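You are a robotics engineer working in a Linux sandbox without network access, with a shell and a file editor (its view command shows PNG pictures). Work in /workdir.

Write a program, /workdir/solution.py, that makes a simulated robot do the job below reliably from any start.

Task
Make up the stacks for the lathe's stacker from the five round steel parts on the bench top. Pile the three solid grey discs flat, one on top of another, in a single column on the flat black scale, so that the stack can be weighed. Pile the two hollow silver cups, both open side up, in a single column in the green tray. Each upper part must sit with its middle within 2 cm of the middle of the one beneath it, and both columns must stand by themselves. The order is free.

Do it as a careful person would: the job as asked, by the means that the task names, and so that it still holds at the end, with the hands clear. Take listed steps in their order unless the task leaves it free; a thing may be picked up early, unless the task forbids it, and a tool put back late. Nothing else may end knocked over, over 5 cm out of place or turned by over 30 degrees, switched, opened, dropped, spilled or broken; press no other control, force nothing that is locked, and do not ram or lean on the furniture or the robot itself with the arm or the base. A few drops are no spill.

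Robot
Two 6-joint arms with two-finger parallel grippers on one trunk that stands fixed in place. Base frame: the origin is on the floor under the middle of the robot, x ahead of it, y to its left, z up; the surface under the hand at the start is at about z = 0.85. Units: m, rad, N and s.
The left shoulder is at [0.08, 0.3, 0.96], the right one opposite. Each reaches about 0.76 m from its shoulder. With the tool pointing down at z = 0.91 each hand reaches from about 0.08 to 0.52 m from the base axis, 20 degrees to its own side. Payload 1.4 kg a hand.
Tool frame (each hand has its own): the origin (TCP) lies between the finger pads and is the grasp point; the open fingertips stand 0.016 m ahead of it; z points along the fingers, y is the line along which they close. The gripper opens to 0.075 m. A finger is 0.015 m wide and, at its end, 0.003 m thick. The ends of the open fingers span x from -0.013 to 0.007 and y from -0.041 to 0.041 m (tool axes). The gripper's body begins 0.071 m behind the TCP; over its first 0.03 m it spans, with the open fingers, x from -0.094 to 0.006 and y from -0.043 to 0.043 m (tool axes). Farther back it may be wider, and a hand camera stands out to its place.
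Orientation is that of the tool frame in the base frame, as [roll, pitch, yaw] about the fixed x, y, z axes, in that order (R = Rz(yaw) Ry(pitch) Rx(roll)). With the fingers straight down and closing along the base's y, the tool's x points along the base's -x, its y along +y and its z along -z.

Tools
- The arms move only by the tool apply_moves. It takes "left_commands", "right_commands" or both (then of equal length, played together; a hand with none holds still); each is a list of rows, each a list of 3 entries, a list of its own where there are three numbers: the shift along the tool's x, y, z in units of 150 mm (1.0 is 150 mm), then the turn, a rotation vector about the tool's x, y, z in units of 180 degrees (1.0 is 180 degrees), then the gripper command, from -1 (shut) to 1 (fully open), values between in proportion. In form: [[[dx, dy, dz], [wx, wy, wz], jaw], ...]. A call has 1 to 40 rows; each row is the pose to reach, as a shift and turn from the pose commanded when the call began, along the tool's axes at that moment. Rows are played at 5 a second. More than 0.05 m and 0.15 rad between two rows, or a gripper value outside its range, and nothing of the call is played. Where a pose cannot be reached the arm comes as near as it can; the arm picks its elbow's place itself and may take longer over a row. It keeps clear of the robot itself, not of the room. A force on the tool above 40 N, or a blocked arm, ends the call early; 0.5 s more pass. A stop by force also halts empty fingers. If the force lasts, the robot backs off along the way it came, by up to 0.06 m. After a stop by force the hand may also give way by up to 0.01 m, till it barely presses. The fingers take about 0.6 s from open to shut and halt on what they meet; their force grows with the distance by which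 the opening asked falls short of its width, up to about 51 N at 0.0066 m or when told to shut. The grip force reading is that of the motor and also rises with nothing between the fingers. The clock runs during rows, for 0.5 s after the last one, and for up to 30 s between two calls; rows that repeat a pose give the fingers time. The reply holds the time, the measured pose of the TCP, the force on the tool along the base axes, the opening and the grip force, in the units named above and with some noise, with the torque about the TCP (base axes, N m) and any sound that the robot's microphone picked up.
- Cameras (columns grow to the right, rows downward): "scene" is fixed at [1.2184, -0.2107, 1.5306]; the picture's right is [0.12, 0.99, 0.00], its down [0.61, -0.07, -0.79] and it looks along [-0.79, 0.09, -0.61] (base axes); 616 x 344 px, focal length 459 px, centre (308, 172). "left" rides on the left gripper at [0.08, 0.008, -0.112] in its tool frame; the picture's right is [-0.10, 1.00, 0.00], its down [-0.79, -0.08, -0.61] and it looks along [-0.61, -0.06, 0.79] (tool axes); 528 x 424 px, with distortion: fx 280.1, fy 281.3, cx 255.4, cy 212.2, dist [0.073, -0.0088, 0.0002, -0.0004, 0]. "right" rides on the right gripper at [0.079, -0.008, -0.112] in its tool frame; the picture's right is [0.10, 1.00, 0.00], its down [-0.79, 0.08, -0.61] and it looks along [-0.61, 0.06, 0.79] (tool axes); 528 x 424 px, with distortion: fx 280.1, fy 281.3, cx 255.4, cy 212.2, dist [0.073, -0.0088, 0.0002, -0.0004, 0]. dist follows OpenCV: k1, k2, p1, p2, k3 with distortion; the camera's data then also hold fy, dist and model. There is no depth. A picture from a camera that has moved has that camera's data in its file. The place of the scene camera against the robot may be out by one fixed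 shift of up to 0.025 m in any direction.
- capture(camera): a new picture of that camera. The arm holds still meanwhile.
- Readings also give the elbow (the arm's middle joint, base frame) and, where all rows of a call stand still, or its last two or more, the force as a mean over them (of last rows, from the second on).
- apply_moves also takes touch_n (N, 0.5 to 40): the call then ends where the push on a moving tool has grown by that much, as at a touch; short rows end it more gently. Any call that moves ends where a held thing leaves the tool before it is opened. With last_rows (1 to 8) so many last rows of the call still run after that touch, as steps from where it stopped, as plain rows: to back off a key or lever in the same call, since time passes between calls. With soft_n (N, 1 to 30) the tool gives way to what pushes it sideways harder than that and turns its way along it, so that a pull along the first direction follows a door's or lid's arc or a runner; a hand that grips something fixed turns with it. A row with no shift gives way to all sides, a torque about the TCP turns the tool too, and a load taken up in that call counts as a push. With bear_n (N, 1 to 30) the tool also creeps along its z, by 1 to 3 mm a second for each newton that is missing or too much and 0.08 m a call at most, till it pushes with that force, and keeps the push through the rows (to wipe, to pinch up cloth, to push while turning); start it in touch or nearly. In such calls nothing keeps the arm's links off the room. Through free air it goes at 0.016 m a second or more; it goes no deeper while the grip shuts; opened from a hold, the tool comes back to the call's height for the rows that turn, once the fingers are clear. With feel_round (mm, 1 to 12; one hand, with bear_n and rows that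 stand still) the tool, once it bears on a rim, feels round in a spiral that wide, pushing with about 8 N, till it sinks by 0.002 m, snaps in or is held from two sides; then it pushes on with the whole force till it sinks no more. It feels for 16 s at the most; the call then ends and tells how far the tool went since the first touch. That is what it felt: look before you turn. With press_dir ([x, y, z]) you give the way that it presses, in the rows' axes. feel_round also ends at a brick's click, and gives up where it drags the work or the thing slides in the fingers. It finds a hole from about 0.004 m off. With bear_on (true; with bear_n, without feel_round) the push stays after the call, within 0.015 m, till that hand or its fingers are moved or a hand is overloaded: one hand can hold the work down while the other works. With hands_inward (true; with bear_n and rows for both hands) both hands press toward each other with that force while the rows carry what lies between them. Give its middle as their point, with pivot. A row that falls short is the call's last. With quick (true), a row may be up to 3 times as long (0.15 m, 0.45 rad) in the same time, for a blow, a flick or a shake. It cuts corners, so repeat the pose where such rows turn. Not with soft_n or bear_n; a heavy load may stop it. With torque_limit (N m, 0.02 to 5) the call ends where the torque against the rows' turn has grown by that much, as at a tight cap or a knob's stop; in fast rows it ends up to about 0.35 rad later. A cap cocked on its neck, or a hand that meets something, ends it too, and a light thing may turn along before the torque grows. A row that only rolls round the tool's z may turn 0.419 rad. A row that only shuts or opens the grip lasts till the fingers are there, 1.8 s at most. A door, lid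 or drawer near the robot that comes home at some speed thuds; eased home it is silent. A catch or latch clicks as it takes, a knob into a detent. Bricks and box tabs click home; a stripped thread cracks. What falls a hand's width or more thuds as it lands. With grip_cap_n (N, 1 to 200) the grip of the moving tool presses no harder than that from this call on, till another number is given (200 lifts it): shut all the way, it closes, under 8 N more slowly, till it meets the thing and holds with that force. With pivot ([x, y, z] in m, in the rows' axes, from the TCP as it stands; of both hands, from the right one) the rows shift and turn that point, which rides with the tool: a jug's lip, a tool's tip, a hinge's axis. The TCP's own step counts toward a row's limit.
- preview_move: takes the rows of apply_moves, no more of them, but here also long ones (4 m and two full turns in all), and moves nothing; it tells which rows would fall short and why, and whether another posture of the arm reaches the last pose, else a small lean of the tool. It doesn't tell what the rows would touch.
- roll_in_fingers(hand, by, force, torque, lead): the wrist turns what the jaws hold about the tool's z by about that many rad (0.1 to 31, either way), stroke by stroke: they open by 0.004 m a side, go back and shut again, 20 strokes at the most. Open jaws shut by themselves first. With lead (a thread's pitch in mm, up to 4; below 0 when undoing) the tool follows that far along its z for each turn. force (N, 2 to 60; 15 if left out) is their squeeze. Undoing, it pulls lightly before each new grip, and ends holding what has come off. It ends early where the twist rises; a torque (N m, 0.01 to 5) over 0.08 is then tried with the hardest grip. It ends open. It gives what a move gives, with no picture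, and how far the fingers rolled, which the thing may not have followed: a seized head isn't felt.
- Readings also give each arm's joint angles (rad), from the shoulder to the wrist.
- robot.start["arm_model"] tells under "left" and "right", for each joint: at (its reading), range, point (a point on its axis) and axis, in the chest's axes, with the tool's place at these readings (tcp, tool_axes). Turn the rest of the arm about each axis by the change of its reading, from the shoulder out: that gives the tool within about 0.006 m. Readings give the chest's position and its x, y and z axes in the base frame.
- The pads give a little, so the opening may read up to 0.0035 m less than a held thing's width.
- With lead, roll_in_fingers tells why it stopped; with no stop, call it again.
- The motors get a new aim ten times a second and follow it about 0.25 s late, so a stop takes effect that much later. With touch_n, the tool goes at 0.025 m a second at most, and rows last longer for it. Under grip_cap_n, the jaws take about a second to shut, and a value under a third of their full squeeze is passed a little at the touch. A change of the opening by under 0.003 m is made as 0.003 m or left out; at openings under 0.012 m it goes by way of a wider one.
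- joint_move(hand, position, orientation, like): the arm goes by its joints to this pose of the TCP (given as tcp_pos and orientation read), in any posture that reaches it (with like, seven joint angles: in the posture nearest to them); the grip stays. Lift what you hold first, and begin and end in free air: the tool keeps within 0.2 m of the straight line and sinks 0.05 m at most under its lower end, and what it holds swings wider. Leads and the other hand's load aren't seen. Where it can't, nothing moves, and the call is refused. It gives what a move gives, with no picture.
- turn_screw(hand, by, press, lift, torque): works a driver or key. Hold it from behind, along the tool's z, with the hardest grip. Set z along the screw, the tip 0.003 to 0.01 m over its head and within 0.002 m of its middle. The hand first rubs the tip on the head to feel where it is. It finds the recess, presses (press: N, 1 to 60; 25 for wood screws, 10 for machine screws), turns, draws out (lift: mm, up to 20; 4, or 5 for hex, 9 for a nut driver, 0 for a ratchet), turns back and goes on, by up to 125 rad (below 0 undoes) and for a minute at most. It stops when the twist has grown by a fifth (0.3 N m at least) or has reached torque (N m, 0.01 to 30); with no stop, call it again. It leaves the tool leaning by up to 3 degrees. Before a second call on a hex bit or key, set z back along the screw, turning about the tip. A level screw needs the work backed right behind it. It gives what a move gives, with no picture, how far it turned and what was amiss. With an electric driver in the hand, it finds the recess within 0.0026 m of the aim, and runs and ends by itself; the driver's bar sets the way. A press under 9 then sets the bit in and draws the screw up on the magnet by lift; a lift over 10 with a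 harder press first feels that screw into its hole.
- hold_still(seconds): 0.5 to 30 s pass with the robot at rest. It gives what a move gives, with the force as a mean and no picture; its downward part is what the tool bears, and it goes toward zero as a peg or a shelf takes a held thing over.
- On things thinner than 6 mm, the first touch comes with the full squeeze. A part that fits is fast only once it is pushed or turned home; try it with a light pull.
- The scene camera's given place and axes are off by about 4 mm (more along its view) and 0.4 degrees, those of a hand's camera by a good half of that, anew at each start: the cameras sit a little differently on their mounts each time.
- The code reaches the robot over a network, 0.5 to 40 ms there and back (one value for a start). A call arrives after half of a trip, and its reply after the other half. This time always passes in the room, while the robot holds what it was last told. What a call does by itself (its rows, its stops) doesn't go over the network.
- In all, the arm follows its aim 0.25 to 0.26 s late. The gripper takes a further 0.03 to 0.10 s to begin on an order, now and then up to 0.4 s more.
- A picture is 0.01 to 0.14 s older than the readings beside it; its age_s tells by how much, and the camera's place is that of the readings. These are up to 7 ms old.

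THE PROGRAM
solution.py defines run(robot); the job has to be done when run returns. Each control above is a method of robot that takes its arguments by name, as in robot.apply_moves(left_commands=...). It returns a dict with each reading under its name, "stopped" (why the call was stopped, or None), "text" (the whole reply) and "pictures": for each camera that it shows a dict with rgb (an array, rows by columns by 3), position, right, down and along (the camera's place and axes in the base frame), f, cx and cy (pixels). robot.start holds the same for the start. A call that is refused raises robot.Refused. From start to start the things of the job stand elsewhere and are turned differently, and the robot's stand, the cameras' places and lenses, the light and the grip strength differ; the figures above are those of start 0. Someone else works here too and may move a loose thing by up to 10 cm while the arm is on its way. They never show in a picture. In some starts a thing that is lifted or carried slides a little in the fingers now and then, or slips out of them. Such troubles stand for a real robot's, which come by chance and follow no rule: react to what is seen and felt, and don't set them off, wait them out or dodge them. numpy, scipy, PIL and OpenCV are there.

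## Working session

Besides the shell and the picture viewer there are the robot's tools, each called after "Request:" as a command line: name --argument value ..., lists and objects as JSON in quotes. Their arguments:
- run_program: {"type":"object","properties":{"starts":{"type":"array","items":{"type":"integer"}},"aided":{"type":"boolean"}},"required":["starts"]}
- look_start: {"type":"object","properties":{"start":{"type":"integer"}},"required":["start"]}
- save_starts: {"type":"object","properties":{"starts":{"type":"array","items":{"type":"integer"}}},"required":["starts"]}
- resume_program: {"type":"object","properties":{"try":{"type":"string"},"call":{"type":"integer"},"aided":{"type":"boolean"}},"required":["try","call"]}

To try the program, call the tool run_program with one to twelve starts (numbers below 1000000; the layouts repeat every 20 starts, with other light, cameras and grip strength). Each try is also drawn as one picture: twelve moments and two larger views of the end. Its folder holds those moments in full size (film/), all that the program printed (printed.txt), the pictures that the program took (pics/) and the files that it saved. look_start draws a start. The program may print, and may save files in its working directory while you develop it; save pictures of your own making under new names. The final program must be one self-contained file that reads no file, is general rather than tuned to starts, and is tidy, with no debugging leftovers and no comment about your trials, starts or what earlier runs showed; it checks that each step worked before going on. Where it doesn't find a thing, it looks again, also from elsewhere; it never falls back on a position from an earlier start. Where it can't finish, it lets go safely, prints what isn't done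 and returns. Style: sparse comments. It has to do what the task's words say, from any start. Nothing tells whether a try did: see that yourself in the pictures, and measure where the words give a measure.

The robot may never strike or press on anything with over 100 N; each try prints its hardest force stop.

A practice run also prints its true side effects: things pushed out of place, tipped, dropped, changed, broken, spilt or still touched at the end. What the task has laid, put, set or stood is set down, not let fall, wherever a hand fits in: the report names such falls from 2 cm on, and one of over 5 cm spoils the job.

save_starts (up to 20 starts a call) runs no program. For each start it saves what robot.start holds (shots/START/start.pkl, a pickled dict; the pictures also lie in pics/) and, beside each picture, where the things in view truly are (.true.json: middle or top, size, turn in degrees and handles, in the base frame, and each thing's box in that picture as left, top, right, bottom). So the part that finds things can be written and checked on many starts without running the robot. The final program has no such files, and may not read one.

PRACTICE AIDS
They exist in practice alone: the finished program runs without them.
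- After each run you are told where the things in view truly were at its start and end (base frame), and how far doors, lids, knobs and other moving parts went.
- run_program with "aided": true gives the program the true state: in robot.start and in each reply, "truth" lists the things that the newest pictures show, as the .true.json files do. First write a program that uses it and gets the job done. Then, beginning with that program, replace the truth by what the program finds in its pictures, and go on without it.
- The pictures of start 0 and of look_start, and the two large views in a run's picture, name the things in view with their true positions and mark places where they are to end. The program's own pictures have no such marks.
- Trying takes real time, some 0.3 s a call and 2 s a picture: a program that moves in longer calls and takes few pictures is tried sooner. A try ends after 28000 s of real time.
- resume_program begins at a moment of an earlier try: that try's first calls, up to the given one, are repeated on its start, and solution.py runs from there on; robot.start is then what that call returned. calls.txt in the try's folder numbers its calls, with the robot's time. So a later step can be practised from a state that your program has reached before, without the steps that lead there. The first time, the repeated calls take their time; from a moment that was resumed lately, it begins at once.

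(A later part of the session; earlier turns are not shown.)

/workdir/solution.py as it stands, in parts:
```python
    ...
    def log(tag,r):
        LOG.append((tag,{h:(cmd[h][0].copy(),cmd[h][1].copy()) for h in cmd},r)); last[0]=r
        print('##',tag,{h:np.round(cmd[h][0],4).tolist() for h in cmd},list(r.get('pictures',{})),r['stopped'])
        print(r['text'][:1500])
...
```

View /workdir/runs/002_start0/film.png

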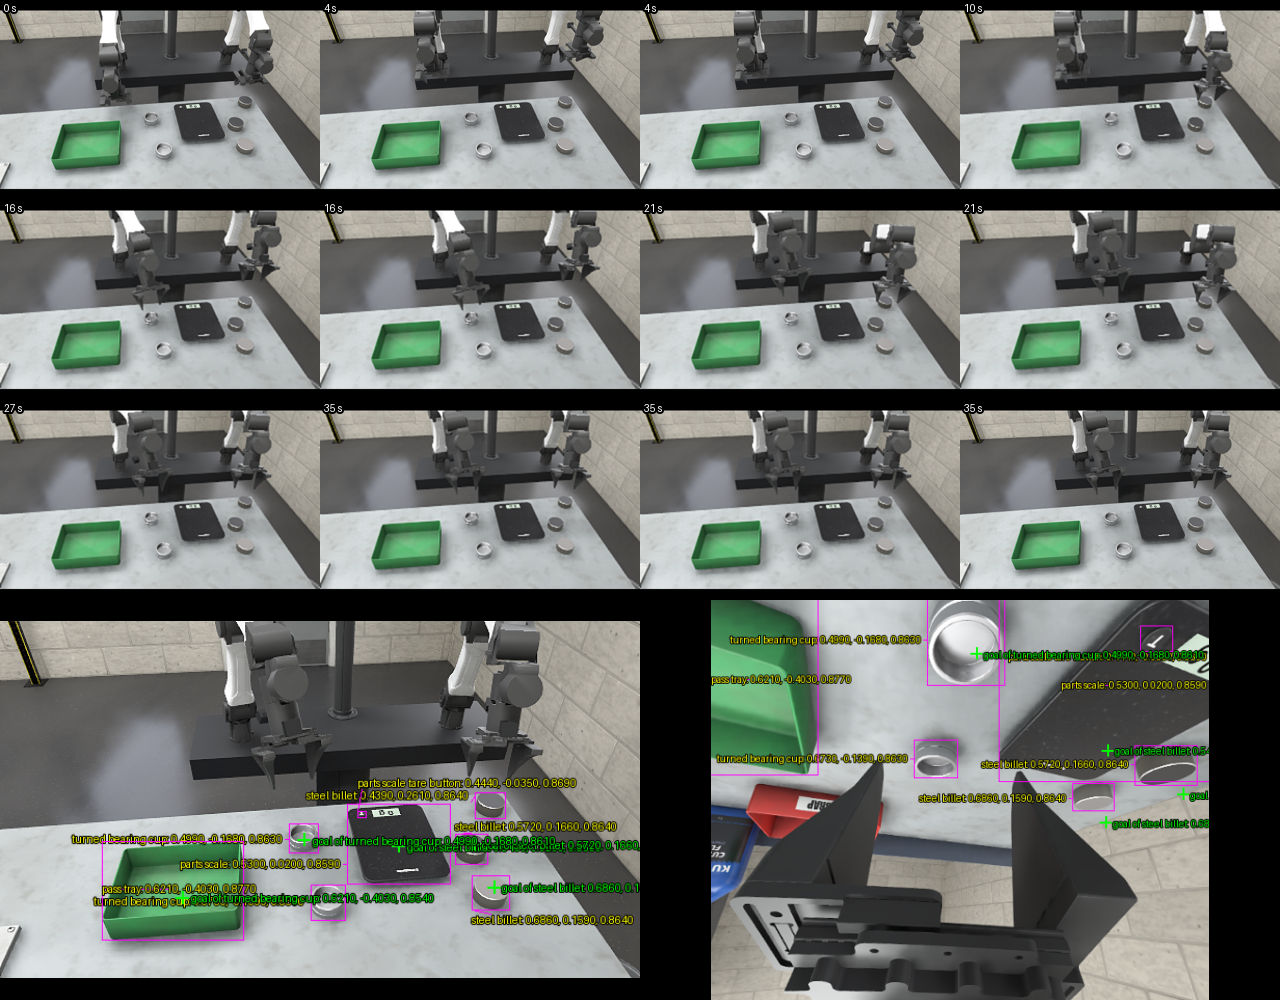

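```bash
cd /workdir; python3 - <<'E'
import pickle,numpy as np,glob
from scipy.spatial.transform import Rotation as Rot
L=pickle.load(open('runs/002_start0/log.pkl','rb'))
for tag,cmd,r in L:
    if 'time' in r: print(tag,r['time'],[(np.round((np.array(r[h+'_tcp_pos'])-cmd[h][0])*1000,1).tolist(),np.round(np.degrees(Rot.from_matrix(Rot.from_euler('xyz',r[h+'_orientation']).as_matrix()@cmd[h][1].T).as_rotvec()),1).tolist()) for h in cmd if h+'_tcp_pos' in r], r.get('left_mean force'), r.get('right_mean force'))
print(L[0][2].keys()); print(L[2][2].keys()); print(L[2][2]['text']); print(L[3][2]['text']); print(L[4][2]['truth'])
E
python3 -c "
import cv2,numpy as np
cv2.imwrite('v/t.png',np.hstack([cv2.resize(cv2.imread('runs/002_start0/pics/'+f),None,fx=1.7,fy=1.7,interpolation=cv2.INTER_CUBIC) for f in ('005_left.png','012_right.png')]))"
```

```text
go left 2.4 [([-0.9, -0.6, -2.6], [-0.0, 0.5, -0.1]), ([0.0, -0.1, 0.0], [0.0, 0.0, 0.0])] [-1.84, 0.39, -2.19] [-0.26, -0.21, -0.66]
go right 4.3 [([-0.9, -0.6, -2.5], [-0.0, 0.4, -0.1]), ([-1.0, -0.3, -10.5], [0.0, 0.4, 0.1])] None None
jm 5.2 [([1.1, 1.9, -0.9], [-0.2, 0.2, 0.4]), ([-1.0, -0.4, -10.5], [0.0, 0.4, 0.1])] None None
go left 6.8 [([-1.8, 0.5, 0.3], [-0.1, 0.4, 0.2]), ([-0.9, -0.3, -10.4], [0.0, 0.4, 0.1])] [3.1, 0.23, 1.58] [-1.88, -0.23, -1.7]
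go left 8.3 [([0.7, -0.5, 3.0], [-0.2, -0.4, 0.1]), ([-0.9, -0.3, -10.3], [0.1, 0.3, -0.0])] [-0.41, 0.34, 2.0] [-1.65, -0.16, -1.74]
go left 9.6 [([-3.1, 0.5, -2.6], [-0.2, 0.3, 0.1]), ([-0.8, -0.3, -10.3], [0.1, 0.3, -0.0])] [-5.42, 0.73, -0.33] [-1.53, -0.12, -1.81]
go left 11.8 [([-0.6, -0.6, -4.4], [-0.1, 0.7, 0.0]), ([-0.8, -0.3, -10.2], [0.1, 0.3, -0.0])] [-1.75, 0.52, -2.4] [-1.69, 0.01, -1.82]
jm 12.7 [([-0.6, -0.4, -4.2], [-0.1, 0.7, 0.1]), ([1.7, 0.5, -4.6], [-0.4, 0.5, 0.2])] None None
go right 14.2 [([-0.6, -0.9, -4.1], [-0.1, 0.7, 0.0]), ([-1.3, 1.1, -2.4], [-0.3, 0.7, 0.3])] [-0.02, 0.4, -1.65] [4.74, 1.7, 1.72]
go right 15.8 [([-0.5, -0.9, -4.0], [-0.1, 0.7, 0.0]), ([-0.8, 2.4, 6.6], [0.1, -0.4, 0.3])] [-0.19, 0.52, -1.5] [-1.07, -0.42, 1.66]
go right 17.1 [([-0.5, -1.0, -3.9], [-0.1, 0.6, 0.0]), ([-5.5, 0.5, 1.2], [-0.2, 0.6, 0.2])] [-0.03, 0.74, -1.55] [-5.89, -1.63, -0.77]
go right 19.2 [([-0.4, -1.0, -3.8], [-0.1, 0.6, 0.0]), ([-1.7, 0.9, -1.1], [-0.1, 0.3, 0.1])] [0.29, 0.55, -1.7] [-6.27, -1.94, -3.93]
go left 21.4 [([4.2, 1.5, 12.6], [-0.9, -3.8, 0.7]), ([-1.6, 1.0, -0.9], [-0.0, 0.2, 0.2])] None None
go left 23.1 [([-6.8, 4.6, -13.3], [0.4, 2.1, 0.4]), ([-1.6, 1.0, -0.8], [-0.0, 0.2, 0.2])] [10.63, -1.92, 1.94] [-2.89, -0.98, -2.19]
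go left 24.6 [([-9.3, 5.9, 2.1], [0.1, 0.4, 0.5]), ([-1.5, 1.0, -0.7], [-0.0, 0.2, 0.2])] [-9.19, 2.09, -1.73] [-3.16, -0.64, -2.52]
go left 27.4 [([-5.5, 3.1, -2.8], [0.1, 0.1, 0.3]), ([-1.5, 1.0, -0.6], [-0.0, 0.2, 0.2])] [5.12, -0.92, 1.73] [-3.35, -0.9, -2.38]
go right 28.9 [([-5.5, 3.1, -2.8], [0.1, 0.1, 0.3]), ([-4.3, -0.1, -13.4], [-0.6, 2.5, 0.3])] [4.14, -0.68, 1.25] [-2.13, -0.23, -0.6]
go right 30.4 [([-5.5, 3.1, -2.8], [0.1, 0.1, 0.3]), ([-2.4, 2.1, 4.5], [0.2, -0.6, 0.1])] [4.29, -0.82, 1.41] [-1.76, -0.82, -1.7]
go right 31.9 [([-5.6, 3.1, -2.7], [0.1, 0.1, 0.3]), ([-1.8, 2.2, 6.0], [-0.1, 0.3, 0.1])] [4.37, -0.75, 1.54] [-9.86, -2.64, -1.64]
go right 34.7 [([-5.7, 3.1, -2.7], [0.1, 0.1, 0.3]), ([2.8, 1.2, -1.8], [-0.0, -0.2, 0.1])] [4.02, -0.73, 0.96] [5.76, 1.77, 2.31]
dict_keys(['stopped', 'text', 'time', 'left_tcp_pos', 'left_orientation', 'left_ft_force', 'left_mean force', 'left_ft_torque', 'left_opening', 'left_grip_force', 'left_joint angles', 'left_elbow', 'right_tcp_pos', 'right_orientation', 'right_ft_force', 'right_mean force', 'right_ft_torque', 'right_opening', 'right_grip_force', 'right_joint angles', 'right_elbow', "left joints allow a turn about the tool's z of", 'chest position', 'chest axes', 'truth', 'pictures'])
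dict_keys(['stopped', 'text', 'taken', 'truth', 'pictures'])
taken
time: 5.2
left_tcp_pos: [0.4103, 0.266, 1.0031]
left_orientation: [-3.138, 0.433, 3.047]
left_ft_force: [-0.9, 0.9, -0.5]
left_ft_torque: [0.0, 0.0, 0.03]
left_opening: 0.075
left_grip_force: 0.1
left_joint angles: [0.096, 0.073, 0.0, 1.672, 0.963, 1.567, 0.002]
left_elbow: [0.0989, 0.296, 1.223]
right_tcp_pos: [0.3933, -0.3029, 1.0039]
right_orientation: [-3.136, -0.019, -3.141]
right_ft_force: [-1.0, -0.1, -2.3]
right_ft_torque: [0.03, -0.05, 0.0]
right_opening: 0.075
right_grip_force: 0.0
right_joint angles: [-0.005, 0.445, 0.0, 1.187, 1.529, 1.576, -0.005]
right_elbow: [0.1938, -0.3009, 1.1981]
chest position: [0.0002, -0.0001, 0.9601]
chest axes: [[1.0, 0.0, 0.0], [0.0, 1.0, 0.0], [0.0, 0.0, 1.0]]
[{'name': 'steel billet', 'centre': [0.572, 0.166, 0.864], 'size': [0.06, 0.06, 0.028], 'yaw': -173.0, 'tilt': 0, 'foot_top_z': [0.85, 0.878]}, {'name': 'parts scale pan', 'top': [0.548, 0.02, 0.868], 'size': [0.146, 0.14], 'yaw': -90.0}, {'name': 'steel billet', 'centre': [0.686, 0.159, 0.864], 'size': [0.06, 0.06, 0.028], 'yaw': -104.0, 'tilt': 0, 'foot_top_z': [0.85, 0.878]}, {'name': 'steel billet', 'centre': [0.439, 0.261, 0.864], 'size': [0.06, 0.06, 0.028], 'yaw': -125.0, 'tilt': 0, 'foot_top_z': [0.85, 0.878]}, {'name': 'turned bearing cup', 'centre': [0.499, -0.168, 0.863], 'size': [0.06, 0.06, 0.027], 'yaw': 110.0, 'tilt': 0, 'foot_top_z': [0.85, 0.877]}, {'name': 'pass tray', 'top': [0.621, -0.403, 0.854], 'size': [0.214, 0.164], 'yaw': -91.0}, {'name': 'turned bearing cup', 'centre': [0.673, -0.139, 0.863], 'size': [0.06, 0.06, 0.027], 'yaw': 62.0, 'tilt': 0, 'foot_top_z': [0.85, 0.877]}, {'name': 'pass tray', 'centre': [0.621, -0.403, 0.877], 'size': [0.22, 0.17, 0.055], 'yaw': -91.0, 'tilt': 0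, 'foot_top_z': [0.85, 0.905]}, {'name': 'parts scale tare button', 'centre': [0.444, -0.035, 0.869], 'handles': [[0.444, -0.035, 0.871]], 'moves': 'slides', 'axis': [0.0, 0.0, -1.0], 'now': -0.0, 'shut_open': [0.0, 0.002]}, {'name': 'parts scale', 'centre': [0.53, 0.02, 0.859], 'size': [0.17, 0.22, 0.018], 'yaw': -90.0, 'tilt': 0, 'foot_top_z': [0.85, 0.868]}, {'name': 'left bench drawer', 'centre': [0.582, -0.524, 0.713], 'handles': [[0.362, -0.524, 0.745]], 'moves': 'slides', 'axis': [-1.0, 0.0, 0.0], 'now': 0.0, 'shut_open': [0.0, 0.38]}]
```

View /workdir/v/t.png

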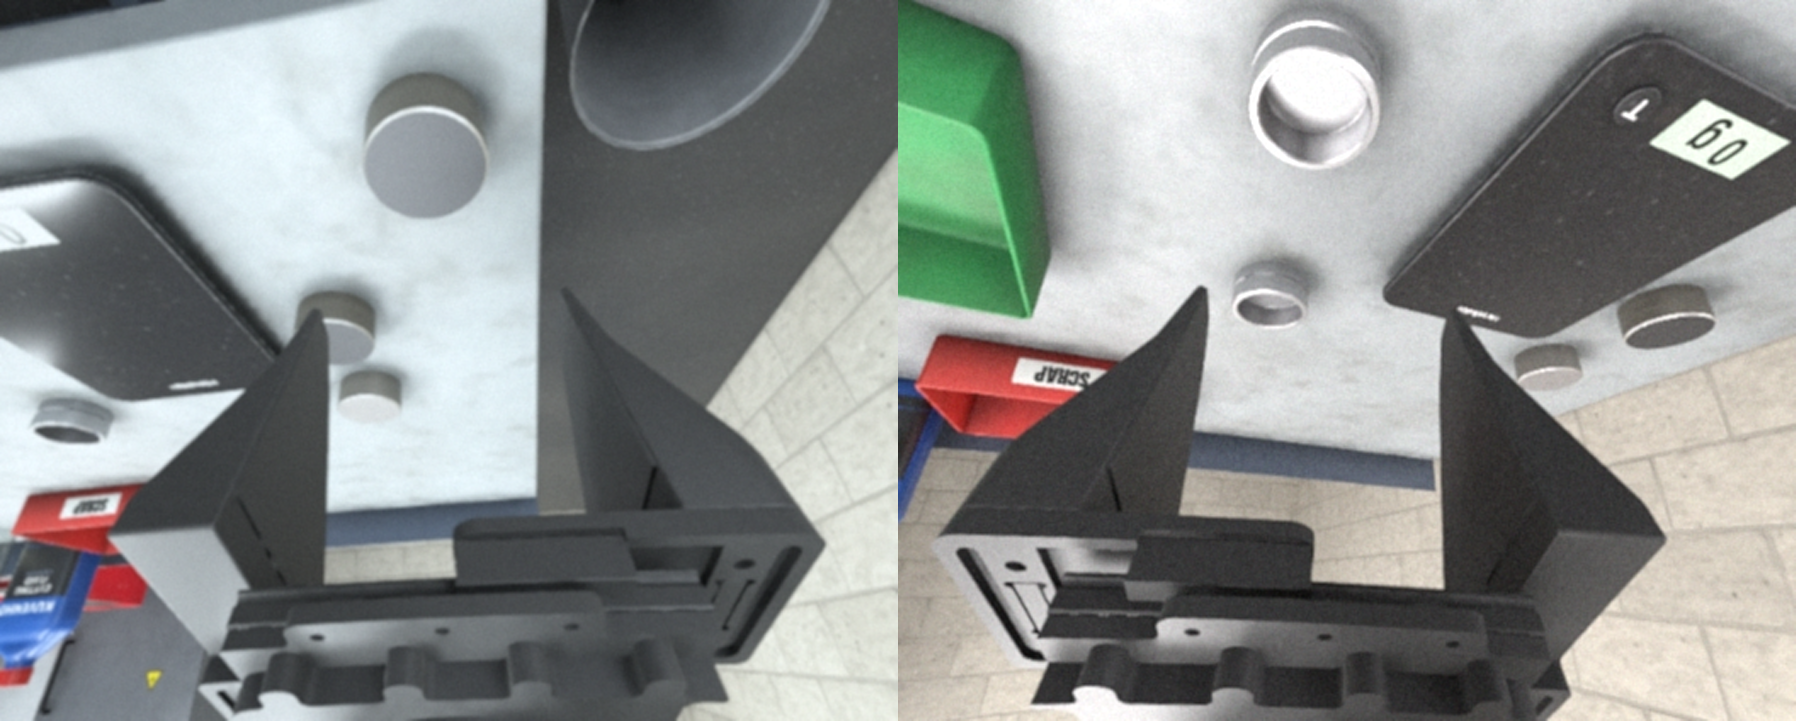

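```bash
cd /workdir; cat > solution.py <<'E'
import numpy as np, pickle, time
from scipy.spatial.transform import Rotation as Rot
LOG=[]
def frame(psi,th):
    c,s,C,S=np.cos(psi),np.sin(psi),np.cos(th),np.sin(th)
    return np.array([[-C*c,-C*s,-S],[-s,c,0],[S*c,S*s,-C]]).T
def run(robot):
    st=robot.start
    last=[st]
    cmd={h:[np.array(st[h+'_tcp_pos']),Rot.from_euler('xyz',st[h+'_orientation']).as_matrix()] for h in('left','right')}
    def log(tag,r):
        LOG.append((tag,{h:(cmd[h][0].copy(),cmd[h][1].copy()) for h in cmd},r))
        if 'time' in r: last[0]=r
    def go(h,p,R,jaw=1,tag='go',hold=2,step=.02,**k):
        p0,R0=cmd[h]; d=R0.T@(p-p0); w=Rot.from_matrix(R0.T@R).as_rotvec()
        n=int(max(np.linalg.norm(d)/step,np.linalg.norm(w)/.1))+1
        rows=[[list(d*i/n/.15),list(w*i/n/np.pi),jaw] for i in range(1,n+1)]
        rows+=[rows[-1]]*hold
        r=robot.apply_moves(**{h+'_commands':rows},**k); cmd[h]=[np.array(p),R]; log(tag+' '+h,r); return r
    def jm(h,p,R):
        r=robot.joint_move(hand=h,position=list(p),orientation=list(Rot.from_matrix(R).as_euler('xyz'))); cmd[h]=[np.array(p),R]; log('jm '+h,r)
    for h in cmd: go(h,cmd[h][0]+[0,0,.09],cmd[h][1])
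    h='left'; R=frame(0,.55); p=np.array([.56,.3,.97])
    jm(h,p,R)
    go(h,p,R)
    for ax in (1,0,2):
        e=np.eye(3)[ax]
        for s in list(range(1,7))+list(range(5,-7,-1))+list(range(-5,1)):
            go(h,p+e*s*.003,R,tag=f'hy{ax}',hold=0)
    for i in range(3): log('hold left',robot.hold_still(seconds=2))
    pickle.dump(LOG,open('log.pkl','wb'))
E
```

```text
(no output)
```

Request:
run_program --starts '[0,5]'

```text
start 0: the program ran to its end; ended at 66 s after 79 calls; force stops 0; side effects: none; picture: runs/003_start0/film.png
truly, at the start (base frame, m): steel billet middle [0.572, 0.166, 0.864], turned -173.0 degrees; parts scale pan top [0.548, 0.02, 0.868], turned -90.0 degrees; steel billet middle [0.686, 0.159, 0.864], turned -104.0 degrees; steel billet middle [0.439, 0.261, 0.864], turned -125.0 degrees; turned bearing cup middle [0.499, -0.168, 0.863], turned 110.0 degrees; pass tray top [0.621, -0.403, 0.854], turned -91.0 degrees; turned bearing cup middle [0.673, -0.139, 0.863], turned 62.0 degrees; pass tray middle [0.621, -0.403, 0.877], turned -91.0 degrees; parts scale tare button middle [0.444, -0.035, 0.869], slid to -0.0 (shut 0.0, open 0.002); left bench drawer middle [0.582, -0.524, 0.713], slid to 0.0 (shut 0.0, open 0.38); parts scale middle [0.53, 0.02, 0.859], turned -90.0 degrees
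truly, at the end (base frame, m): steel billet middle [0.572, 0.166, 0.864], turned -173.0 degrees; parts scale pan top [0.548, 0.02, 0.868], turned -90.0 degrees; steel billet middle [0.686, 0.159, 0.864], turned -104.0 degrees; steel billet middle [0.439, 0.261, 0.864], turned -125.0 degrees; turned bearing cup middle [0.499, -0.168, 0.863], turned 110.0 degrees; pass tray top [0.621, -0.403, 0.854], turned -91.0 degrees; turned bearing cup middle [0.673, -0.139, 0.863], turned 62.0 degrees; pass tray middle [0.621, -0.403, 0.877], turned -91.0 degrees; parts scale tare button middle [0.444, -0.035, 0.869], slid to -0.0 (shut 0.0, open 0.002); parts scale middle [0.53, 0.02, 0.859], turned -90.0 degrees; left bench drawer middle [0.582, -0.524, 0.713], slid to 0.0 (shut 0.0, open 0.38)
truly, parts that move: parts scale tare button slides from 0 (shut) to 2 (open) mm: -0 at the start, -0 to -0 on the way, -0 at the end; left bench drawer slides from 0 (shut) to 380 (open) mm: 0 at the start, 0 to 0 on the way, 0 at the end

start 5: the program ran to its end; ended at 67 s after 79 calls; force stops 0; side effects: none; picture: runs/003_start5/film.png
truly, at the start (base frame, m): steel billet middle [0.425, 0.2, 0.864], turned -21.0 degrees; parts scale pan top [0.548, 0.02, 0.868], turned -90.0 degrees; steel billet middle [0.714, 0.144, 0.864], turned -130.0 degrees; steel billet middle [0.546, 0.29, 0.864], turned -136.0 degrees; turned bearing cup middle [0.438, -0.125, 0.863], turned 133.0 degrees; pass tray top [0.482, -0.426, 0.854], turned -35.0 degrees; turned bearing cup middle [0.638, -0.241, 0.863], turned 90.0 degrees; pass tray middle [0.482, -0.426, 0.877], turned -35.0 degrees; parts scale tare button middle [0.444, -0.035, 0.869], slid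 to -0.0 (shut 0.0, open 0.002); parts scale middle [0.53, 0.02, 0.859], turned -90.0 degrees; left bench drawer middle [0.582, -0.524, 0.713], slid to 0.0 (shut 0.0, open 0.38)
truly, at the end (base frame, m): steel billet middle [0.425, 0.2, 0.864], turned -21.0 degrees; parts scale pan top [0.548, 0.02, 0.868], turned -90.0 degrees; steel billet middle [0.714, 0.144, 0.864], turned -130.0 degrees; steel billet middle [0.546, 0.29, 0.864], turned -136.0 degrees; turned bearing cup middle [0.438, -0.125, 0.863], turned 133.0 degrees; pass tray top [0.482, -0.426, 0.854], turned -35.0 degrees; turned bearing cup middle [0.638, -0.241, 0.863], turned 90.0 degrees; pass tray middle [0.482, -0.426, 0.877], turned -35.0 degrees; parts scale middle [0.53, 0.02, 0.859], turned -90.0 degrees; parts scale tare button middle [0.444, -0.035, 0.869], slid to -0.0 (shut 0.0, open 0.002); left bench drawer middle [0.582, -0.524, 0.713], slid to 0.0 (shut 0.0, open 0.38)
truly, parts that move: parts scale tare button slides from 0 (shut) to 2 (open) mm: -0 at the start, -0 to -0 on the way, -0 at the end; left bench drawer slides from 0 (shut) to 380 (open) mm: 0 at the start, 0 to 0 on the way, 0 at the end
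```

```bash
cd /workdir; cat > kin.py <<'E'
import numpy as np
from scipy.spatial.transform import Rotation as Rot
class Kin:
    def __init__(s,st,h):
        m=st['arm_model'][h]; k=[0,1,3,4,5,6]
        s.at=np.array(m['at'])[k]; s.pt=np.array(m['point'])[k]+st['chest position']; s.ax=np.array(m['axis'])[k]
        s.ax/=np.linalg.norm(s.ax,axis=1)[:,None]
        s.tcp=np.array(m['tcp'])+st['chest position']; s.R=Rot.from_matrix(np.array(m['tool_axes']).T).as_matrix(); s.rng=np.array(m['range'])[k]
    def fk(s,q):
        R=np.eye(3);t=np.zeros(3);A=[];P=[]
        for i in range(6):
            A.append(R@s.ax[i]);P.append(R@s.pt[i]+t)
            Q=Rot.from_rotvec(s.ax[i]*(q[i]-s.at[i])).as_matrix()
            t=t+R@(s.pt[i]-Q@s.pt[i]);R=R@Q
        p=R@s.tcp+t
        J=np.vstack([np.cross(A,p-np.array(P)).T,np.array(A).T])
        return p,R@s.R,J
    def ik(s,p,R,q):
        q=np.array(q,float)
        for _ in range(50):
            a,B,J=s.fk(q);e=np.r_[p-a,Rot.from_matrix(R@B.T).as_rotvec()]
            if np.abs(e).max()<1e-6:break
            q+=np.clip(np.linalg.solve(J.T@J+1e-6*np.eye(6),J.T@e),-.3,.3)
        return q
E
python3 - <<'E'
import pickle,numpy as np
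from kin import *
np.set_printoptions(suppress=True,linewidth=200)
for s in (0,5):
    st=pickle.load(open(f'shots/{s}/start.pkl','rb'));K=Kin(st,'left')
    L=pickle.load(open(f'runs/003_start{s}/log.pkl','rb'))
    for tag,cmd,r in L[2:]:
        q=np.array(r['left_joint angles'])[[0,1,3,4,5,6]]
        p=np.array(r['left_tcp_pos']);R=Rot.from_euler('xyz',r['left_orientation']).as_matrix()
        qc=K.ik(*cmd['left'],q); qm=K.ik(p,R,q)
        if s==0 or tag[:3]=='hy2': print(tag,np.round((cmd['left'][0]-[.56,.3,.97])*1000,1),np.round((p-[.56,.3,.97])*1000,1),'lag',np.round((qm-qc)*1000,0),'fk',np.round((K.fk(q)[0]-p)*1000,1),r['left_ft_force'])
E
```

```text
jm left [0. 0. 0.] [0.5 1.4 5.2] lag [ -4. -12.   4.  -6.  -5.  -6.] fk [-0.1 -0.5 -0.2] [-9.3, -0.1, -2.9]
go left [0. 0. 0.] [-0.2  1.5  3.9] lag [ -3. -11.   5.  -4.  -2.  -4.] fk [-0.  -0.5 -0.4] [-4.7, 0.4, -1.3]
hy1 left [0. 3. 0.] [-0.3  2.7  3.8] lag [  1. -11.   6.  -5.   1.   0.] fk [ 0.1 -0.7 -0.3] [-1.3, -0.3, -0.4]
hy1 left [0. 6. 0.] [-0.3  4.3  3.9] lag [  4. -11.   5.  -4.   3.   2.] fk [ 0.  -0.2 -0.4] [-1.2, -0.3, -0.5]
hy1 left [0. 9. 0.] [-0.4  7.2  3.7] lag [  5. -12.   7.  -5.   6.   4.] fk [ 0.1  0.5 -0.2] [-3.3, -0.7, 0.1]
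hy1 left [ 0. 12.  0.] [-0.4  9.5  3.7] lag [  7. -12.   7.  -6.   6.   4.] fk [-0.4 -0.5 -0.3] [-2.0, -1.0, -0.5]
hy1 left [ 0. 15.  0.] [-0.5 13.5  3.7] lag [  4. -12.   8.  -6.   5.   4.] fk [ 0.1  0.5 -0.2] [-2.7, -0.6, -1.0]
hy1 left [ 0. 18.  0.] [-0.6 16.8  3.2] lag [  4. -11.   7.  -4.   6.   4.] fk [0.1 0.2 0.3] [-6.3, -0.6, -1.9]
hy1 left [ 0. 15.  0.] [-0.4 15.3  3.2] lag [  0. -10.   5.  -4.   3.  -1.] fk [-0.5  0.1 -0.8] [-1.8, -0.7, -0.3]
hy1 left [ 0. 12.  0.] [-0.4 14.   2.9] lag [ -4. -11.   8.  -6.  -0.  -6.] fk [-0.  -0.2  0.2] [-3.8, 1.1, -0.4]
hy1 left [0. 9. 0.] [-0.2 11.9  2.9] lag [ -6. -10.   6.  -6.  -4.  -8.] fk [ 0.3 -0.2  0.4] [-4.1, 0.7, -0.5]
hy1 left [0. 6. 0.] [0.2 7.2 2.9] lag [-3. -6. -0. -1. -5. -8.] fk [0.2 0.1 0. ] [-5.3, 0.7, -2.2]
hy1 left [0. 3. 0.] [0.2 4.  2.5] lag [-3. -6.  2. -3. -5. -7.] fk [ 0.2 -0.1  0.4] [-5.1, -0.1, -1.9]
hy1 left [0. 0. 0.] [0.2 0.8 2.8] lag [-3. -6.  0. -2. -5. -7.] fk [ 0.4 -0.4  0.5] [-3.0, 0.8, 0.5]
hy1 left [ 0. -3.  0.] [ 0.2 -1.8  2.9] lag [-3. -6.  0. -1. -5. -8.] fk [ 0.4 -0.   0.4] [-2.1, 0.3, -0.1]
hy1 left [ 0. -6.  0.] [ 0.1 -5.   2.8] lag [-3. -6.  1. -2. -6. -8.] fk [0.  0.1 0.3] [-3.5, 0.6, -1.1]
hy1 left [ 0. -9.  0.] [ 0.  -7.9  2.7] lag [-4. -7.  3. -3. -6. -8.] fk [0.1 0.2 0.4] [-2.1, 0.3, -0.8]
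hy1 left [  0. -12.   0.] [  0.1 -10.8   3.1] lag [-4. -6.  0. -1. -6. -8.] fk [-0.1  0.   0.5] [-5.9, 0.7, -1.6]
hy1 left [  0. -15.   0.] [  0.2 -14.    3.3] lag [-3. -6. -1.  0. -6. -8.] fk [-0.2 -0.   0.3] [-0.8, 0.6, 0.5]
hy1 left [  0. -18.   0.] [  0.  -16.6   3.2] lag [-4. -7.  1. -1. -7. -8.] fk [-0.1  0.5  0.4] [-1.8, 0.8, -0.5]
hy1 left [  0. -15.   0.] [  0.  -15.6   3.2] lag [ 0. -7.  0. -1. -3. -3.] fk [-0.1  0.3  0.4] [-2.2, 0.6, 0.2]
hy1 left [  0. -12.   0.] [  0.1 -13.6   3. ] lag [ 3. -6.  0. -1. -1.  1.] fk [-0.1 -0.2 -0.4] [-1.9, -0.5, 0.8]
hy1 left [ 0. -9.  0.] [  0.2 -10.4   3. ] lag [ 4. -6. -1. -1.  3.  3.] fk [-0.1 -0.2 -0.4] [-1.8, -1.1, -0.2]
hy1 left [ 0. -6.  0.] [ 0.1 -7.4  3.3] lag [ 4. -6. -1.  0.  6.  3.] fk [ 0.   0.2 -0.7] [2.4, -0.8, 1.6]
hy1 left [ 0. -3.  0.] [ 0.1 -4.7  3. ] lag [ 5. -6.  0. -1.  6.  4.] fk [ 0.  -0.3 -0.4] [1.5, -0.6, 0.2]
hy1 left [0. 0. 0.] [ 0.2 -1.   3.1] lag [ 3. -6. -1. -0.  3.  2.] fk [-0.1 -0.2  0.5] [1.7, -1.2, 0.9]
hy0 left [3. 0. 0.] [ 1.9 -1.   3.8] lag [  3. -13.   8.  -3.   5.   3.] fk [ 0.2 -0.2  0.2] [-8.9, -0.2, -3.0]
hy0 left [6. 0. 0.] [ 5.2 -1.1  3.9] lag [  4. -11.   5.  -2.   5.   3.] fk [0.3 0.2 0.6] [-6.4, -0.8, -2.7]
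hy0 left [9. 0. 0.] [ 8.2 -1.1  4.3] lag [  4. -14.   8.  -4.   5.   3.] fk [0.2 0.2 0.4] [-6.6, -0.6, -2.0]
hy0 left [12.  0.  0.] [11.4 -0.9  4.1] lag [  3. -10.   3.  -1.   6.   3.] fk [ 0.1 -0.4  0.2] [-10.8, -0.9, -5.4]
hy0 left [15.  0.  0.] [14.  -1.1  3.7] lag [  4. -15.  13.  -8.   5.   3.] fk [0.3 0.2 0.2] [-7.0, -0.5, -2.6]
hy0 left [18.  0.  0.] [17.6 -1.2  4. ] lag [  4. -10.   2.  -1.   6.   4.] fk [-0.1  0.3 -0.5] [-9.7, -1.3, -2.8]
hy0 left [15.  0.  0.] [15.4 -0.4  0.6] lag [ 1.  2. -6.  4.  3.  2.] fk [ 0.  -0.3 -0. ] [2.5, -0.8, 1.1]
hy0 left [12.  0.  0.] [11.3 -0.5 -6.5] lag [ 2. 16. -7.  9.  2.  1.] fk [ 0.1 -0.2 -0.4] [6.9, 0.3, 0.1]
hy0 left [9. 0. 0.] [ 8.5 -0.7 -5.9] lag [ 2. 16. -8. 10.  2.  1.] fk [-0.1  0.  -0.5] [11.5, -0.7, 3.2]
hy0 left [6. 0. 0.] [ 5.4 -0.8 -5.7] lag [ 3. 13. -4.  7.  5.  3.] fk [0.1 0.1 0.6] [12.3, -0.2, 2.5]
hy0 left [3. 0. 0.] [ 2.4 -0.9 -5.1] lag [  3.  16. -10.  13.   3.   3.] fk [ 0.1 -0.3  0.3] [6.0, 0.0, 1.4]
hy0 left [0. 0. 0.] [-0.1 -0.4 -5.6] lag [  2.  19. -14.  14.   3.   2.] fk [ 0.3 -0.3  0.2] [6.6, -0.7, 1.5]
hy0 left [-3.  0.  0.] [-2.7 -0.9 -5.1] lag [  3.  17. -12.  11.   3.   3.] fk [0.3 0.2 0.1] [7.1, 0.0, 2.3]
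hy0 left [-6.  0.  0.] [-6.5 -0.4 -6.1] lag [ 2. 16. -6.  8.  3.  2.] fk [-0.  -0.3 -0.2] [7.5, -0.4, 1.0]
hy0 left [-9.  0.  0.] [-8.7 -0.5 -5.9] lag [  2.  19. -12.  11.   3.   2.] fk [-0.3 -0.2 -0.2] [6.7, -0.1, 1.3]
hy0 left [-12.   0.   0.] [-11.9  -1.1  -6.5] lag [ 3. 16. -4.  4.  2.  1.] fk [ 0.2 -0.  -0.1] [9.9, -0.8, 2.1]
hy0 left [-15.   0.   0.] [-15.7  -0.4  -5.5] lag [ 1. 13. -3.  6.  2.  1.] fk [ 0.6 -0.2  0.8] [6.8, 0.4, 1.0]
hy0 left [-18.   0.   0.] [-19.   -0.4  -5.4] lag [ 2. 13. -4.  9.  3.  1.] fk [ 0.2 -0.2  0.6] [6.8, -0.4, 1.5]
hy0 left [-15.   0.   0.] [-18.8  -0.2  -5.5] lag [ 1.  1. 14.  3.  3.  1.] fk [ 0.5 -0.4  0.8] [-4.2, -0.7, -2.4]
hy0 left [-12.   0.   0.] [-13.5  -0.2   3.1] lag [  1. -14.  12.  -6.   3.   1.] fk [ 0.5 -0.5  0.4] [1.5, -0.4, -0.2]
hy0 left [-9.  0.  0.] [-10.9  -0.3   2. ] lag [  1. -15.  18.  -9.   3.   2.] fk [ 0.  -0.4  0.2] [-5.6, -0.3, -1.9]
hy0 left [-6.  0.  0.] [-7.2 -0.6  2.1] lag [  2. -14.  17. -11.   2.   1.] fk [ 0.2 -0.1  0.3] [-5.3, -0.3, -2.0]
hy0 left [-3.  0.  0.] [-3.7 -0.5  3.2] lag [  2. -12.   9.  -6.   2.   1.] fk [ 0.2 -0.2  0.6] [-8.0, -0.9, -2.7]
hy0 left [0. 0. 0.] [-0.8 -0.2  3.2] lag [  1. -12.  10.  -6.   2.   0.] fk [-0.1 -0.5  0.3] [-9.4, -1.4, -2.6]
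hy2 left [0. 0. 3.] [ 0.2 -0.1  6.4] lag [ 1. -9.  4. -5.  2.  0.] fk [-0.2 -0.6 -0.6] [-8.1, -0.5, -2.6]
hy2 left [0. 0. 6.] [-0.1 -0.1  9.4] lag [  1. -10.   6.  -6.   2.   0.] fk [ 0.1 -0.6  0.2] [-6.9, -0.4, -1.9]
hy2 left [0. 0. 9.] [-0.4 -0.1 12.2] lag [ 1. -9.  5. -3.  2.  1.] fk [ 0.1 -0.6 -0. ] [-10.3, -1.3, -4.2]
hy2 left [ 0.  0. 12.] [-0.7 -0.1 15.4] lag [  1. -11.   6.  -3.   2.   1.] fk [ 0.1 -0.6 -0.2] [-5.3, -0.8, -2.1]
hy2 left [ 0.  0. 15.] [-1.2  0.1 18.7] lag [  0. -15.  12.  -7.   2.   1.] fk [ 0.  -0.8 -0.6] [-5.8, -0.4, -2.3]
hy2 left [ 0.  0. 18.] [-0.4 -0.1 22.6] lag [ 1. -8. -3.  3.  2.  1.] fk [ 0.1 -0.6  0.3] [-7.1, 0.3, -3.0]
hy2 left [ 0.  0. 15.] [-0.2 -0.3 22.1] lag [  1.  -6. -16.  14.   3.   2.] fk [-0.  -0.4 -0.2] [-1.4, -0.1, 0.9]
hy2 left [ 0.  0. 12.] [-0.4  0.1 17.4] lag [  0.  -5. -12.  12.   2.  -0.] fk [0.  0.2 0. ] [1.1, -0.9, 1.0]
hy2 left [0. 0. 9.] [-0.8  0.  12.5] lag [  1.  -2. -11.  13.   2.   0.] fk [ 0.2 -0.7  0.6] [-1.7, -0.1, 1.2]
hy2 left [0. 0. 6.] [-0.5  0.3  8.1] lag [-0. -2. -6.  7.  1. -0.] fk [0.1 0.1 0.4] [8.1, -0.2, 2.6]
hy2 left [0. 0. 3.] [-0.5 -0.4  4.1] lag [ 2.  0. -5.  7.  3.  2.] fk [ 0.2 -0.3 -0.4] [6.4, -0.6, 3.3]
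hy2 left [0. 0. 0.] [-0.7 -0.9  0.7] lag [ 3.  0. -4.  7.  4.  1.] fk [ 0.2 -0.3 -0.4] [6.8, 0.1, 2.7]
hy2 left [ 0.  0. -3.] [-1.  -0.5 -4.2] lag [ 2.  3. -2.  6.  2.  1.] fk [ 0.2 -0.2  0.5] [3.6, 0.0, 0.8]
hy2 left [ 0.  0. -6.] [ 0.4 -0.2 -6.1] lag [  1.   6. -10.   8.   2.   0.] fk [ 0.1 -0.5 -0.4] [2.4, 0.4, 1.2]
hy2 left [ 0.  0. -9.] [ 0.2 -0.3 -9.2] lag [ 1.  5. -8.  7.  2.  1.] fk [ 0.1 -0.4 -0.4] [2.9, -0.2, 1.5]
hy2 left [  0.   0. -12.] [ -0.1  -0.3 -12.9] lag [ 1.  7. -9. 10.  2.  1.] fk [ 0.  -0.3  0.1] [0.4, 0.4, 1.5]
hy2 left [  0.   0. -15.] [  0.3   0.2 -15.6] lag [ 0.  6. -9.  8.  1. -0.] fk [0.3 0.2 0.3] [3.6, -0.4, 2.2]
hy2 left [  0.   0. -18.] [  0.1   0.3 -19. ] lag [  1.   8. -10.  10.   4.   0.] fk [0.3 0.1 0.1] [2.7, 0.0, 1.9]
hy2 left [  0.   0. -15.] [ -0.2   0.3 -19. ] lag [ 1.  6.  4. -3.  4.  0.] fk [0.6 0.1 0.6] [-2.2, -0.1, -1.1]
hy2 left [  0.   0. -12.] [  0.1  -0.1 -15.7] lag [ 1.  6.  4. -5.  4.  1.] fk [ 0.1 -0.5 -0.3] [-3.6, 0.1, -2.4]
hy2 left [ 0.  0. -9.] [ -0.5   0.3 -13.9] lag [ 1.  7.  6. -4.  4.  1.] fk [0.4 0.1 0.1] [-8.6, -0.6, -4.1]
hy2 left [ 0.  0. -6.] [ 0.2  0.1 -9.8] lag [ 1.  5.  6. -7.  4.  0.] fk [ 0.4 -0.7  0.7] [-2.9, -0.2, -1.1]
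hy2 left [ 0.  0. -3.] [-0.3 -0.2 -7.6] lag [ 2.  4. 10. -8.  5.  2.] fk [ 0.1 -0.4  0. ] [-2.9, -0.8, -1.5]
hy2 left [0. 0. 0.] [-0.5 -0.3 -4.9] lag [  2.   3.  13. -10.   5.   2.] fk [-0.2 -0.3 -0.3] [-2.1, -0.1, -1.3]
hold left [0. 0. 0.] [-0.4 -0.3 -4.8] lag [ 1.  4. 11. -9.  2.  1.] fk [ 0.1 -0.3  0.3] [-2.1, -0.6, -2.2]
hold left [0. 0. 0.] [-0.3 -0.3 -4.6] lag [ 1.  4. 10. -8.  2.  1.] fk [ 0.  -0.3  0.1] [-1.4, -0.1, -2.5]
hold left [0. 0. 0.] [-0.3 -0.3 -4.5] lag [ 1.  4.  9. -8.  2.  1.] fk [ 0.  -0.3 -0. ] [-1.2, -0.1, -1.0]
hy2 left [0. 0. 3.] [-0.2 -0.3  6.3] lag [ 2. -7.  1. -1.  3. -2.] fk [ 0.4 -0.   0.4] [-8.9, 0.2, -3.1]
hy2 left [0. 0. 6.] [-0.4 -0.1  8.6] lag [ 1. -6.  1.  0.  2. -2.] fk [ 0.2 -0.2 -0.2] [-10.8, -1.2, -3.8]
hy2 left [0. 0. 9.] [-1.  -0.3 10.8] lag [  2. -10.   9.  -5.   3.  -2.] fk [ 0.1 -0.   0.7] [-5.4, -1.1, -1.4]
hy2 left [ 0.  0. 12.] [-0.2 -0.1 15.7] lag [ 1. -8.  1. -1.  2. -2.] fk [ 0.  -0.2  0. ] [-5.5, -0.1, -1.7]
hy2 left [ 0.  0. 15.] [-1.8 -0.1 16.9] lag [  1. -11.  11.  -3.   2.  -2.] fk [ 0.3 -0.2  0.1] [-4.9, -1.1, -0.8]
hy2 left [ 0.  0. 18.] [-1.2  0.  21.5] lag [  1. -11.   5.  -0.   2.  -2.] fk [ 0.2 -0.3  0.2] [-5.4, -0.4, -2.4]
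hy2 left [ 0.  0. 15.] [-0.7  0.1 21. ] lag [ 1. -9. -7.  8.  2. -2.] fk [ 0.1 -0.4 -0.6] [-0.2, -0.4, 2.7]
hy2 left [ 0.  0. 12.] [-1.1  0.1 18.5] lag [  1.  -7. -13.  15.   2.  -2.] fk [ 0.1 -0.4 -0.4] [0.4, -0.3, 2.2]
hy2 left [0. 0. 9.] [-0.9 -0.1 13.8] lag [  1.  -5. -10.  12.   2.  -2.] fk [-0.5 -0.2 -0.6] [2.1, -0.2, 2.6]
hy2 left [0. 0. 6.] [-1.4  0.3  7.9] lag [ 0. -6.  2.  4.  2. -3.] fk [-0.2  0.4 -0.2] [2.6, -1.0, 1.9]
hy2 left [0. 0. 3.] [-0.4 -0.7  5.9] lag [ 3. -4. -4.  5.  3. -3.] fk [-0.1 -0.1  0.1] [5.5, -0.9, 2.7]
hy2 left [0. 0. 0.] [-0.8  0.2  3. ] lag [ 0. -3. -7. 10.  2. -3.] fk [ 0.1  0.5 -0.4] [2.3, 0.1, 1.2]
hy2 left [ 0.  0. -3.] [-0.8 -0.2 -0.2] lag [ 1. -3. -6.  9.  2. -2.] fk [ 0.2 -0.1  0.3] [0.8, 0.8, 1.7]
hy2 left [ 0.  0. -6.] [-0.9  0.1 -4.5] lag [ 1. -2. -4.  8.  2. -2.] fk [ 0.3 -0.4  0.2] [1.3, -0.7, 2.3]
hy2 left [ 0.  0. -9.] [-0.3  0.  -7.7] lag [ 1.  1. -7.  8.  2. -2.] fk [ 0.  -0.3  0.2] [3.6, -0.1, 2.6]
hy2 left [  0.   0. -12.] [-0.5 -0.1 -9.9] lag [ 1. -0. -9. 11.  2. -2.] fk [ 0.  -0.2  0.3] [2.2, 0.7, 2.0]
hy2 left [  0.   0. -15.] [ -0.5   0.2 -13.5] lag [ 0. -0. -6.  9.  2. -3.] fk [ 0.1  0.5 -0.6] [2.3, 0.6, 3.0]
hy2 left [  0.   0. -18.] [ -0.4   0.2 -16. ] lag [ 0.  0. -9. 11.  2. -3.] fk [ 0.2 -0.5 -0.3] [2.0, -0.7, 2.5]
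hy2 left [  0.   0. -15.] [ -0.8   0.1 -16. ] lag [ 1.  1.  2.  2.  2. -2.] fk [ 0.1 -0.4 -0.4] [-1.8, -0.7, -0.8]
hy2 left [  0.   0. -12.] [ -1.5  -0.4 -14.7] lag [ 2.  0.  8. -1.  2. -2.] fk [0.2 0.1 0.2] [-5.0, 0.4, -3.2]
hy2 left [ 0.  0. -9.] [ -1.2  -0.1 -11.8] lag [ 1.  1.  8. -3.  2. -2.] fk [-0.1 -0.2  0.1] [-3.4, 0.6, -2.3]
hy2 left [ 0.  0. -6.] [-0.9 -0.1 -8.2] lag [ 1. -0.  8. -3.  2. -2.] fk [ 0.4 -0.2  0.4] [-3.8, -0.7, -3.0]
hy2 left [ 0.  0. -3.] [-0.2  0.1 -3.6] lag [ 1. -1.  4. -3.  2. -2.] fk [ 0.3 -0.4  0.3] [-3.1, 0.4, -1.7]
hy2 left [0. 0. 0.] [ 0.  -0.1  1.7] lag [ 1. -3. -1.  1.  2. -2.] fk [ 0.  -0.2 -0.1] [-5.3, -0.2, -2.3]
```

```bash
cd /workdir; cat kin.py > solution.py; cat >> solution.py <<'E'
import pickle
LOG=[]
def frame(psi,th):
    c,s,C,S=np.cos(psi),np.sin(psi),np.cos(th),np.sin(th)
    return np.array([[-C*c,-C*s,-S],[-s,c,0],[S*c,S*s,-C]]).T
def run(robot):
    try: run2(robot)
    finally: pickle.dump(LOG,open('log.pkl','wb'))
def run2(robot):
    st=robot.start
    last=[st]; truth=[st['truth']]
    K={h:Kin(st,h) for h in('left','right')}
    cmd={h:[np.array(st[h+'_tcp_pos']),Rot.from_euler('xyz',st[h+'_orientation']).as_matrix()] for h in('left','right')}
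    jaw={'left':1,'right':1}
    def log(tag,h,r):
        LOG.append((tag,h,(cmd[h][0].copy(),cmd[h][1].copy()),r))
        if 'time' in r:
            last[0]=r
            print(tag,h,r['time'],np.round(cmd[h][0],4),np.round((r[h+'_tcp_pos']-cmd[h][0])*1000,1),np.round(np.degrees(Rot.from_matrix(cmd[h][1].T@meas(h)[1]).as_rotvec()),1),r[h+'_ft_force'],r[h+'_opening'],r[h+'_grip_force'],r['stopped'])
            if r['stopped']: print(r['text'][:300])
    def meas(h): return np.array(last[0][h+'_tcp_pos']),Rot.from_euler('xyz',last[0][h+'_orientation']).as_matrix()
    def go(h,p,R,tag='go',hold=1,step=.02,**k):
        p0,R0=cmd[h]; d=R0.T@(p-p0); w=Rot.from_matrix(R0.T@R).as_rotvec()
        n=int(max(np.linalg.norm(d)/step,np.linalg.norm(w)/.08))+1
        rows=[[list(d*i/n/.15),list(w*i/n/np.pi),jaw[h]] for i in range(1,n+1)]
        rows+=[rows[-1]]*hold
        r=robot.apply_moves(**{h+'_commands':rows},**k); cmd[h]=[np.array(p),R]; log(tag,h,r); return r
    def settle(h,p,R,tag,keep=False):
        off=cmd[h][0]-meas(h)[0] if keep else 0
        go(h,p+off,R,tag)
        for i in range(4):
            e=p-meas(h)[0]
            if np.abs(e).max()<.002: break
            go(h,cmd[h][0]+e,R,'  fix')
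    def jm(h,p,R):
        r=robot.joint_move(hand=h,position=list(p),orientation=list(Rot.from_matrix(R).as_euler('xyz'))); cmd[h]=[np.array(p),R]; log('jm',h,r)
    def cap(h,tag,cam=None):
        r=robot.capture(camera=cam or h); r['state']={k:v for k,v in last[0].items() if k not in('pictures','truth','text')}; log('cap '+tag,h,r)
        print('   cap',tag,[(t['centre'],t['tilt']) for t in r['truth'] if t['name'] in('steel billet','turned bearing cup') and np.linalg.norm(np.array(t['centre'])-meas(h)[0])<.09])
        return r
    def az(h,p): return np.arctan2(p[1]-(.3 if h=='left' else -.3),p[0]-.06)
    def ok(h,p,th):
        q=K[h].ik(p,frame(az(h,p),th),[0,.5,1.2,.9,1.57,0]); a=K[h].fk(q)[0]
        return np.linalg.norm(a-p)<1e-4 and q[2]>.75 and q[3]<1.45
    for h in cmd: go(h,cmd[h][0]+[0,0,.09],cmd[h][1])
    home={h:(np.array([.25,.36*s,1.02]),frame(.3*s,.3)) for h,s in(('left',1),('right',-1))}
    for h in cmd: jm(h,*home[h])
    T=cap('left','survey','scene')['truth']
    for h,name,dest in(('left','steel billet','parts scale pan'),('right','turned bearing cup','pass tray')):
        sh=np.array([.06,.3 if h=='left' else -.3])
        items=sorted([np.array(t['centre']) for t in T if t['name']==name],key=lambda c:np.linalg.norm(c[:2]-sh))
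        d=np.array([t['top'] for t in T if t['name']==dest and 'top' in t][0])
        for k,c in enumerate(items):
            g=np.r_[c[:2],.873]; e=d+[0,0,.023+k*.0275]
            th=next(t for t in np.radians(np.arange(10,70,2)) if ok(h,g,t) and ok(h,g+[0,0,.03],t) and ok(h,e+[0,0,.03],t))
            psi=az(h,g); R=frame(psi,th); f=np.array([np.cos(psi),np.sin(psi),0]); print('=====',name,c,np.degrees(th))
            jm(h,g+[0,0,.12]-.06*f,R); robot.hold_still(seconds=.5)
            go(h,*cmd[h]); cap(h,'look')
            settle(h,g+[0,0,.04]-.005*f,R,'hover'); cap(h,'hover')
            settle(h,g,R,'down',True); cap(h,'down')
            jaw[h]=-1; go(h,*cmd[h],'close',hold=5); cap(h,'closed')
            up=max(.96,e[2]+.035)
            go(h,np.r_[g[:2]-.02*f[:2],up+.015],R,'lift'); cap(h,'lift')
            R=frame(az(h,e),th)
            go(h,np.r_[e[:2],up+.015],R,'carry'); cap(h,'carry')
            settle(h,e+[0,0,.02],R,'above',True); cap(h,'above')
            r=go(h,cmd[h][0]-[0,0,.035],R,'lower',touch_n=6,step=.005); cap(h,'set')
            if r['stopped']: cmd[h]=list(meas(h))
            go(h,*cmd[h],'rest')
            jaw[h]=1; go(h,*cmd[h],'open',hold=5); cap(h,'open')
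            f=np.array([np.cos(az(h,e)),np.sin(az(h,e)),0])
            go(h,cmd[h][0]+[0,0,.06]-.02*f,cmd[h][1],'away'); cap(h,'away')
        jm(h,*home[h])
    cap('left','end','scene')
E
```

```text
(no output)
```

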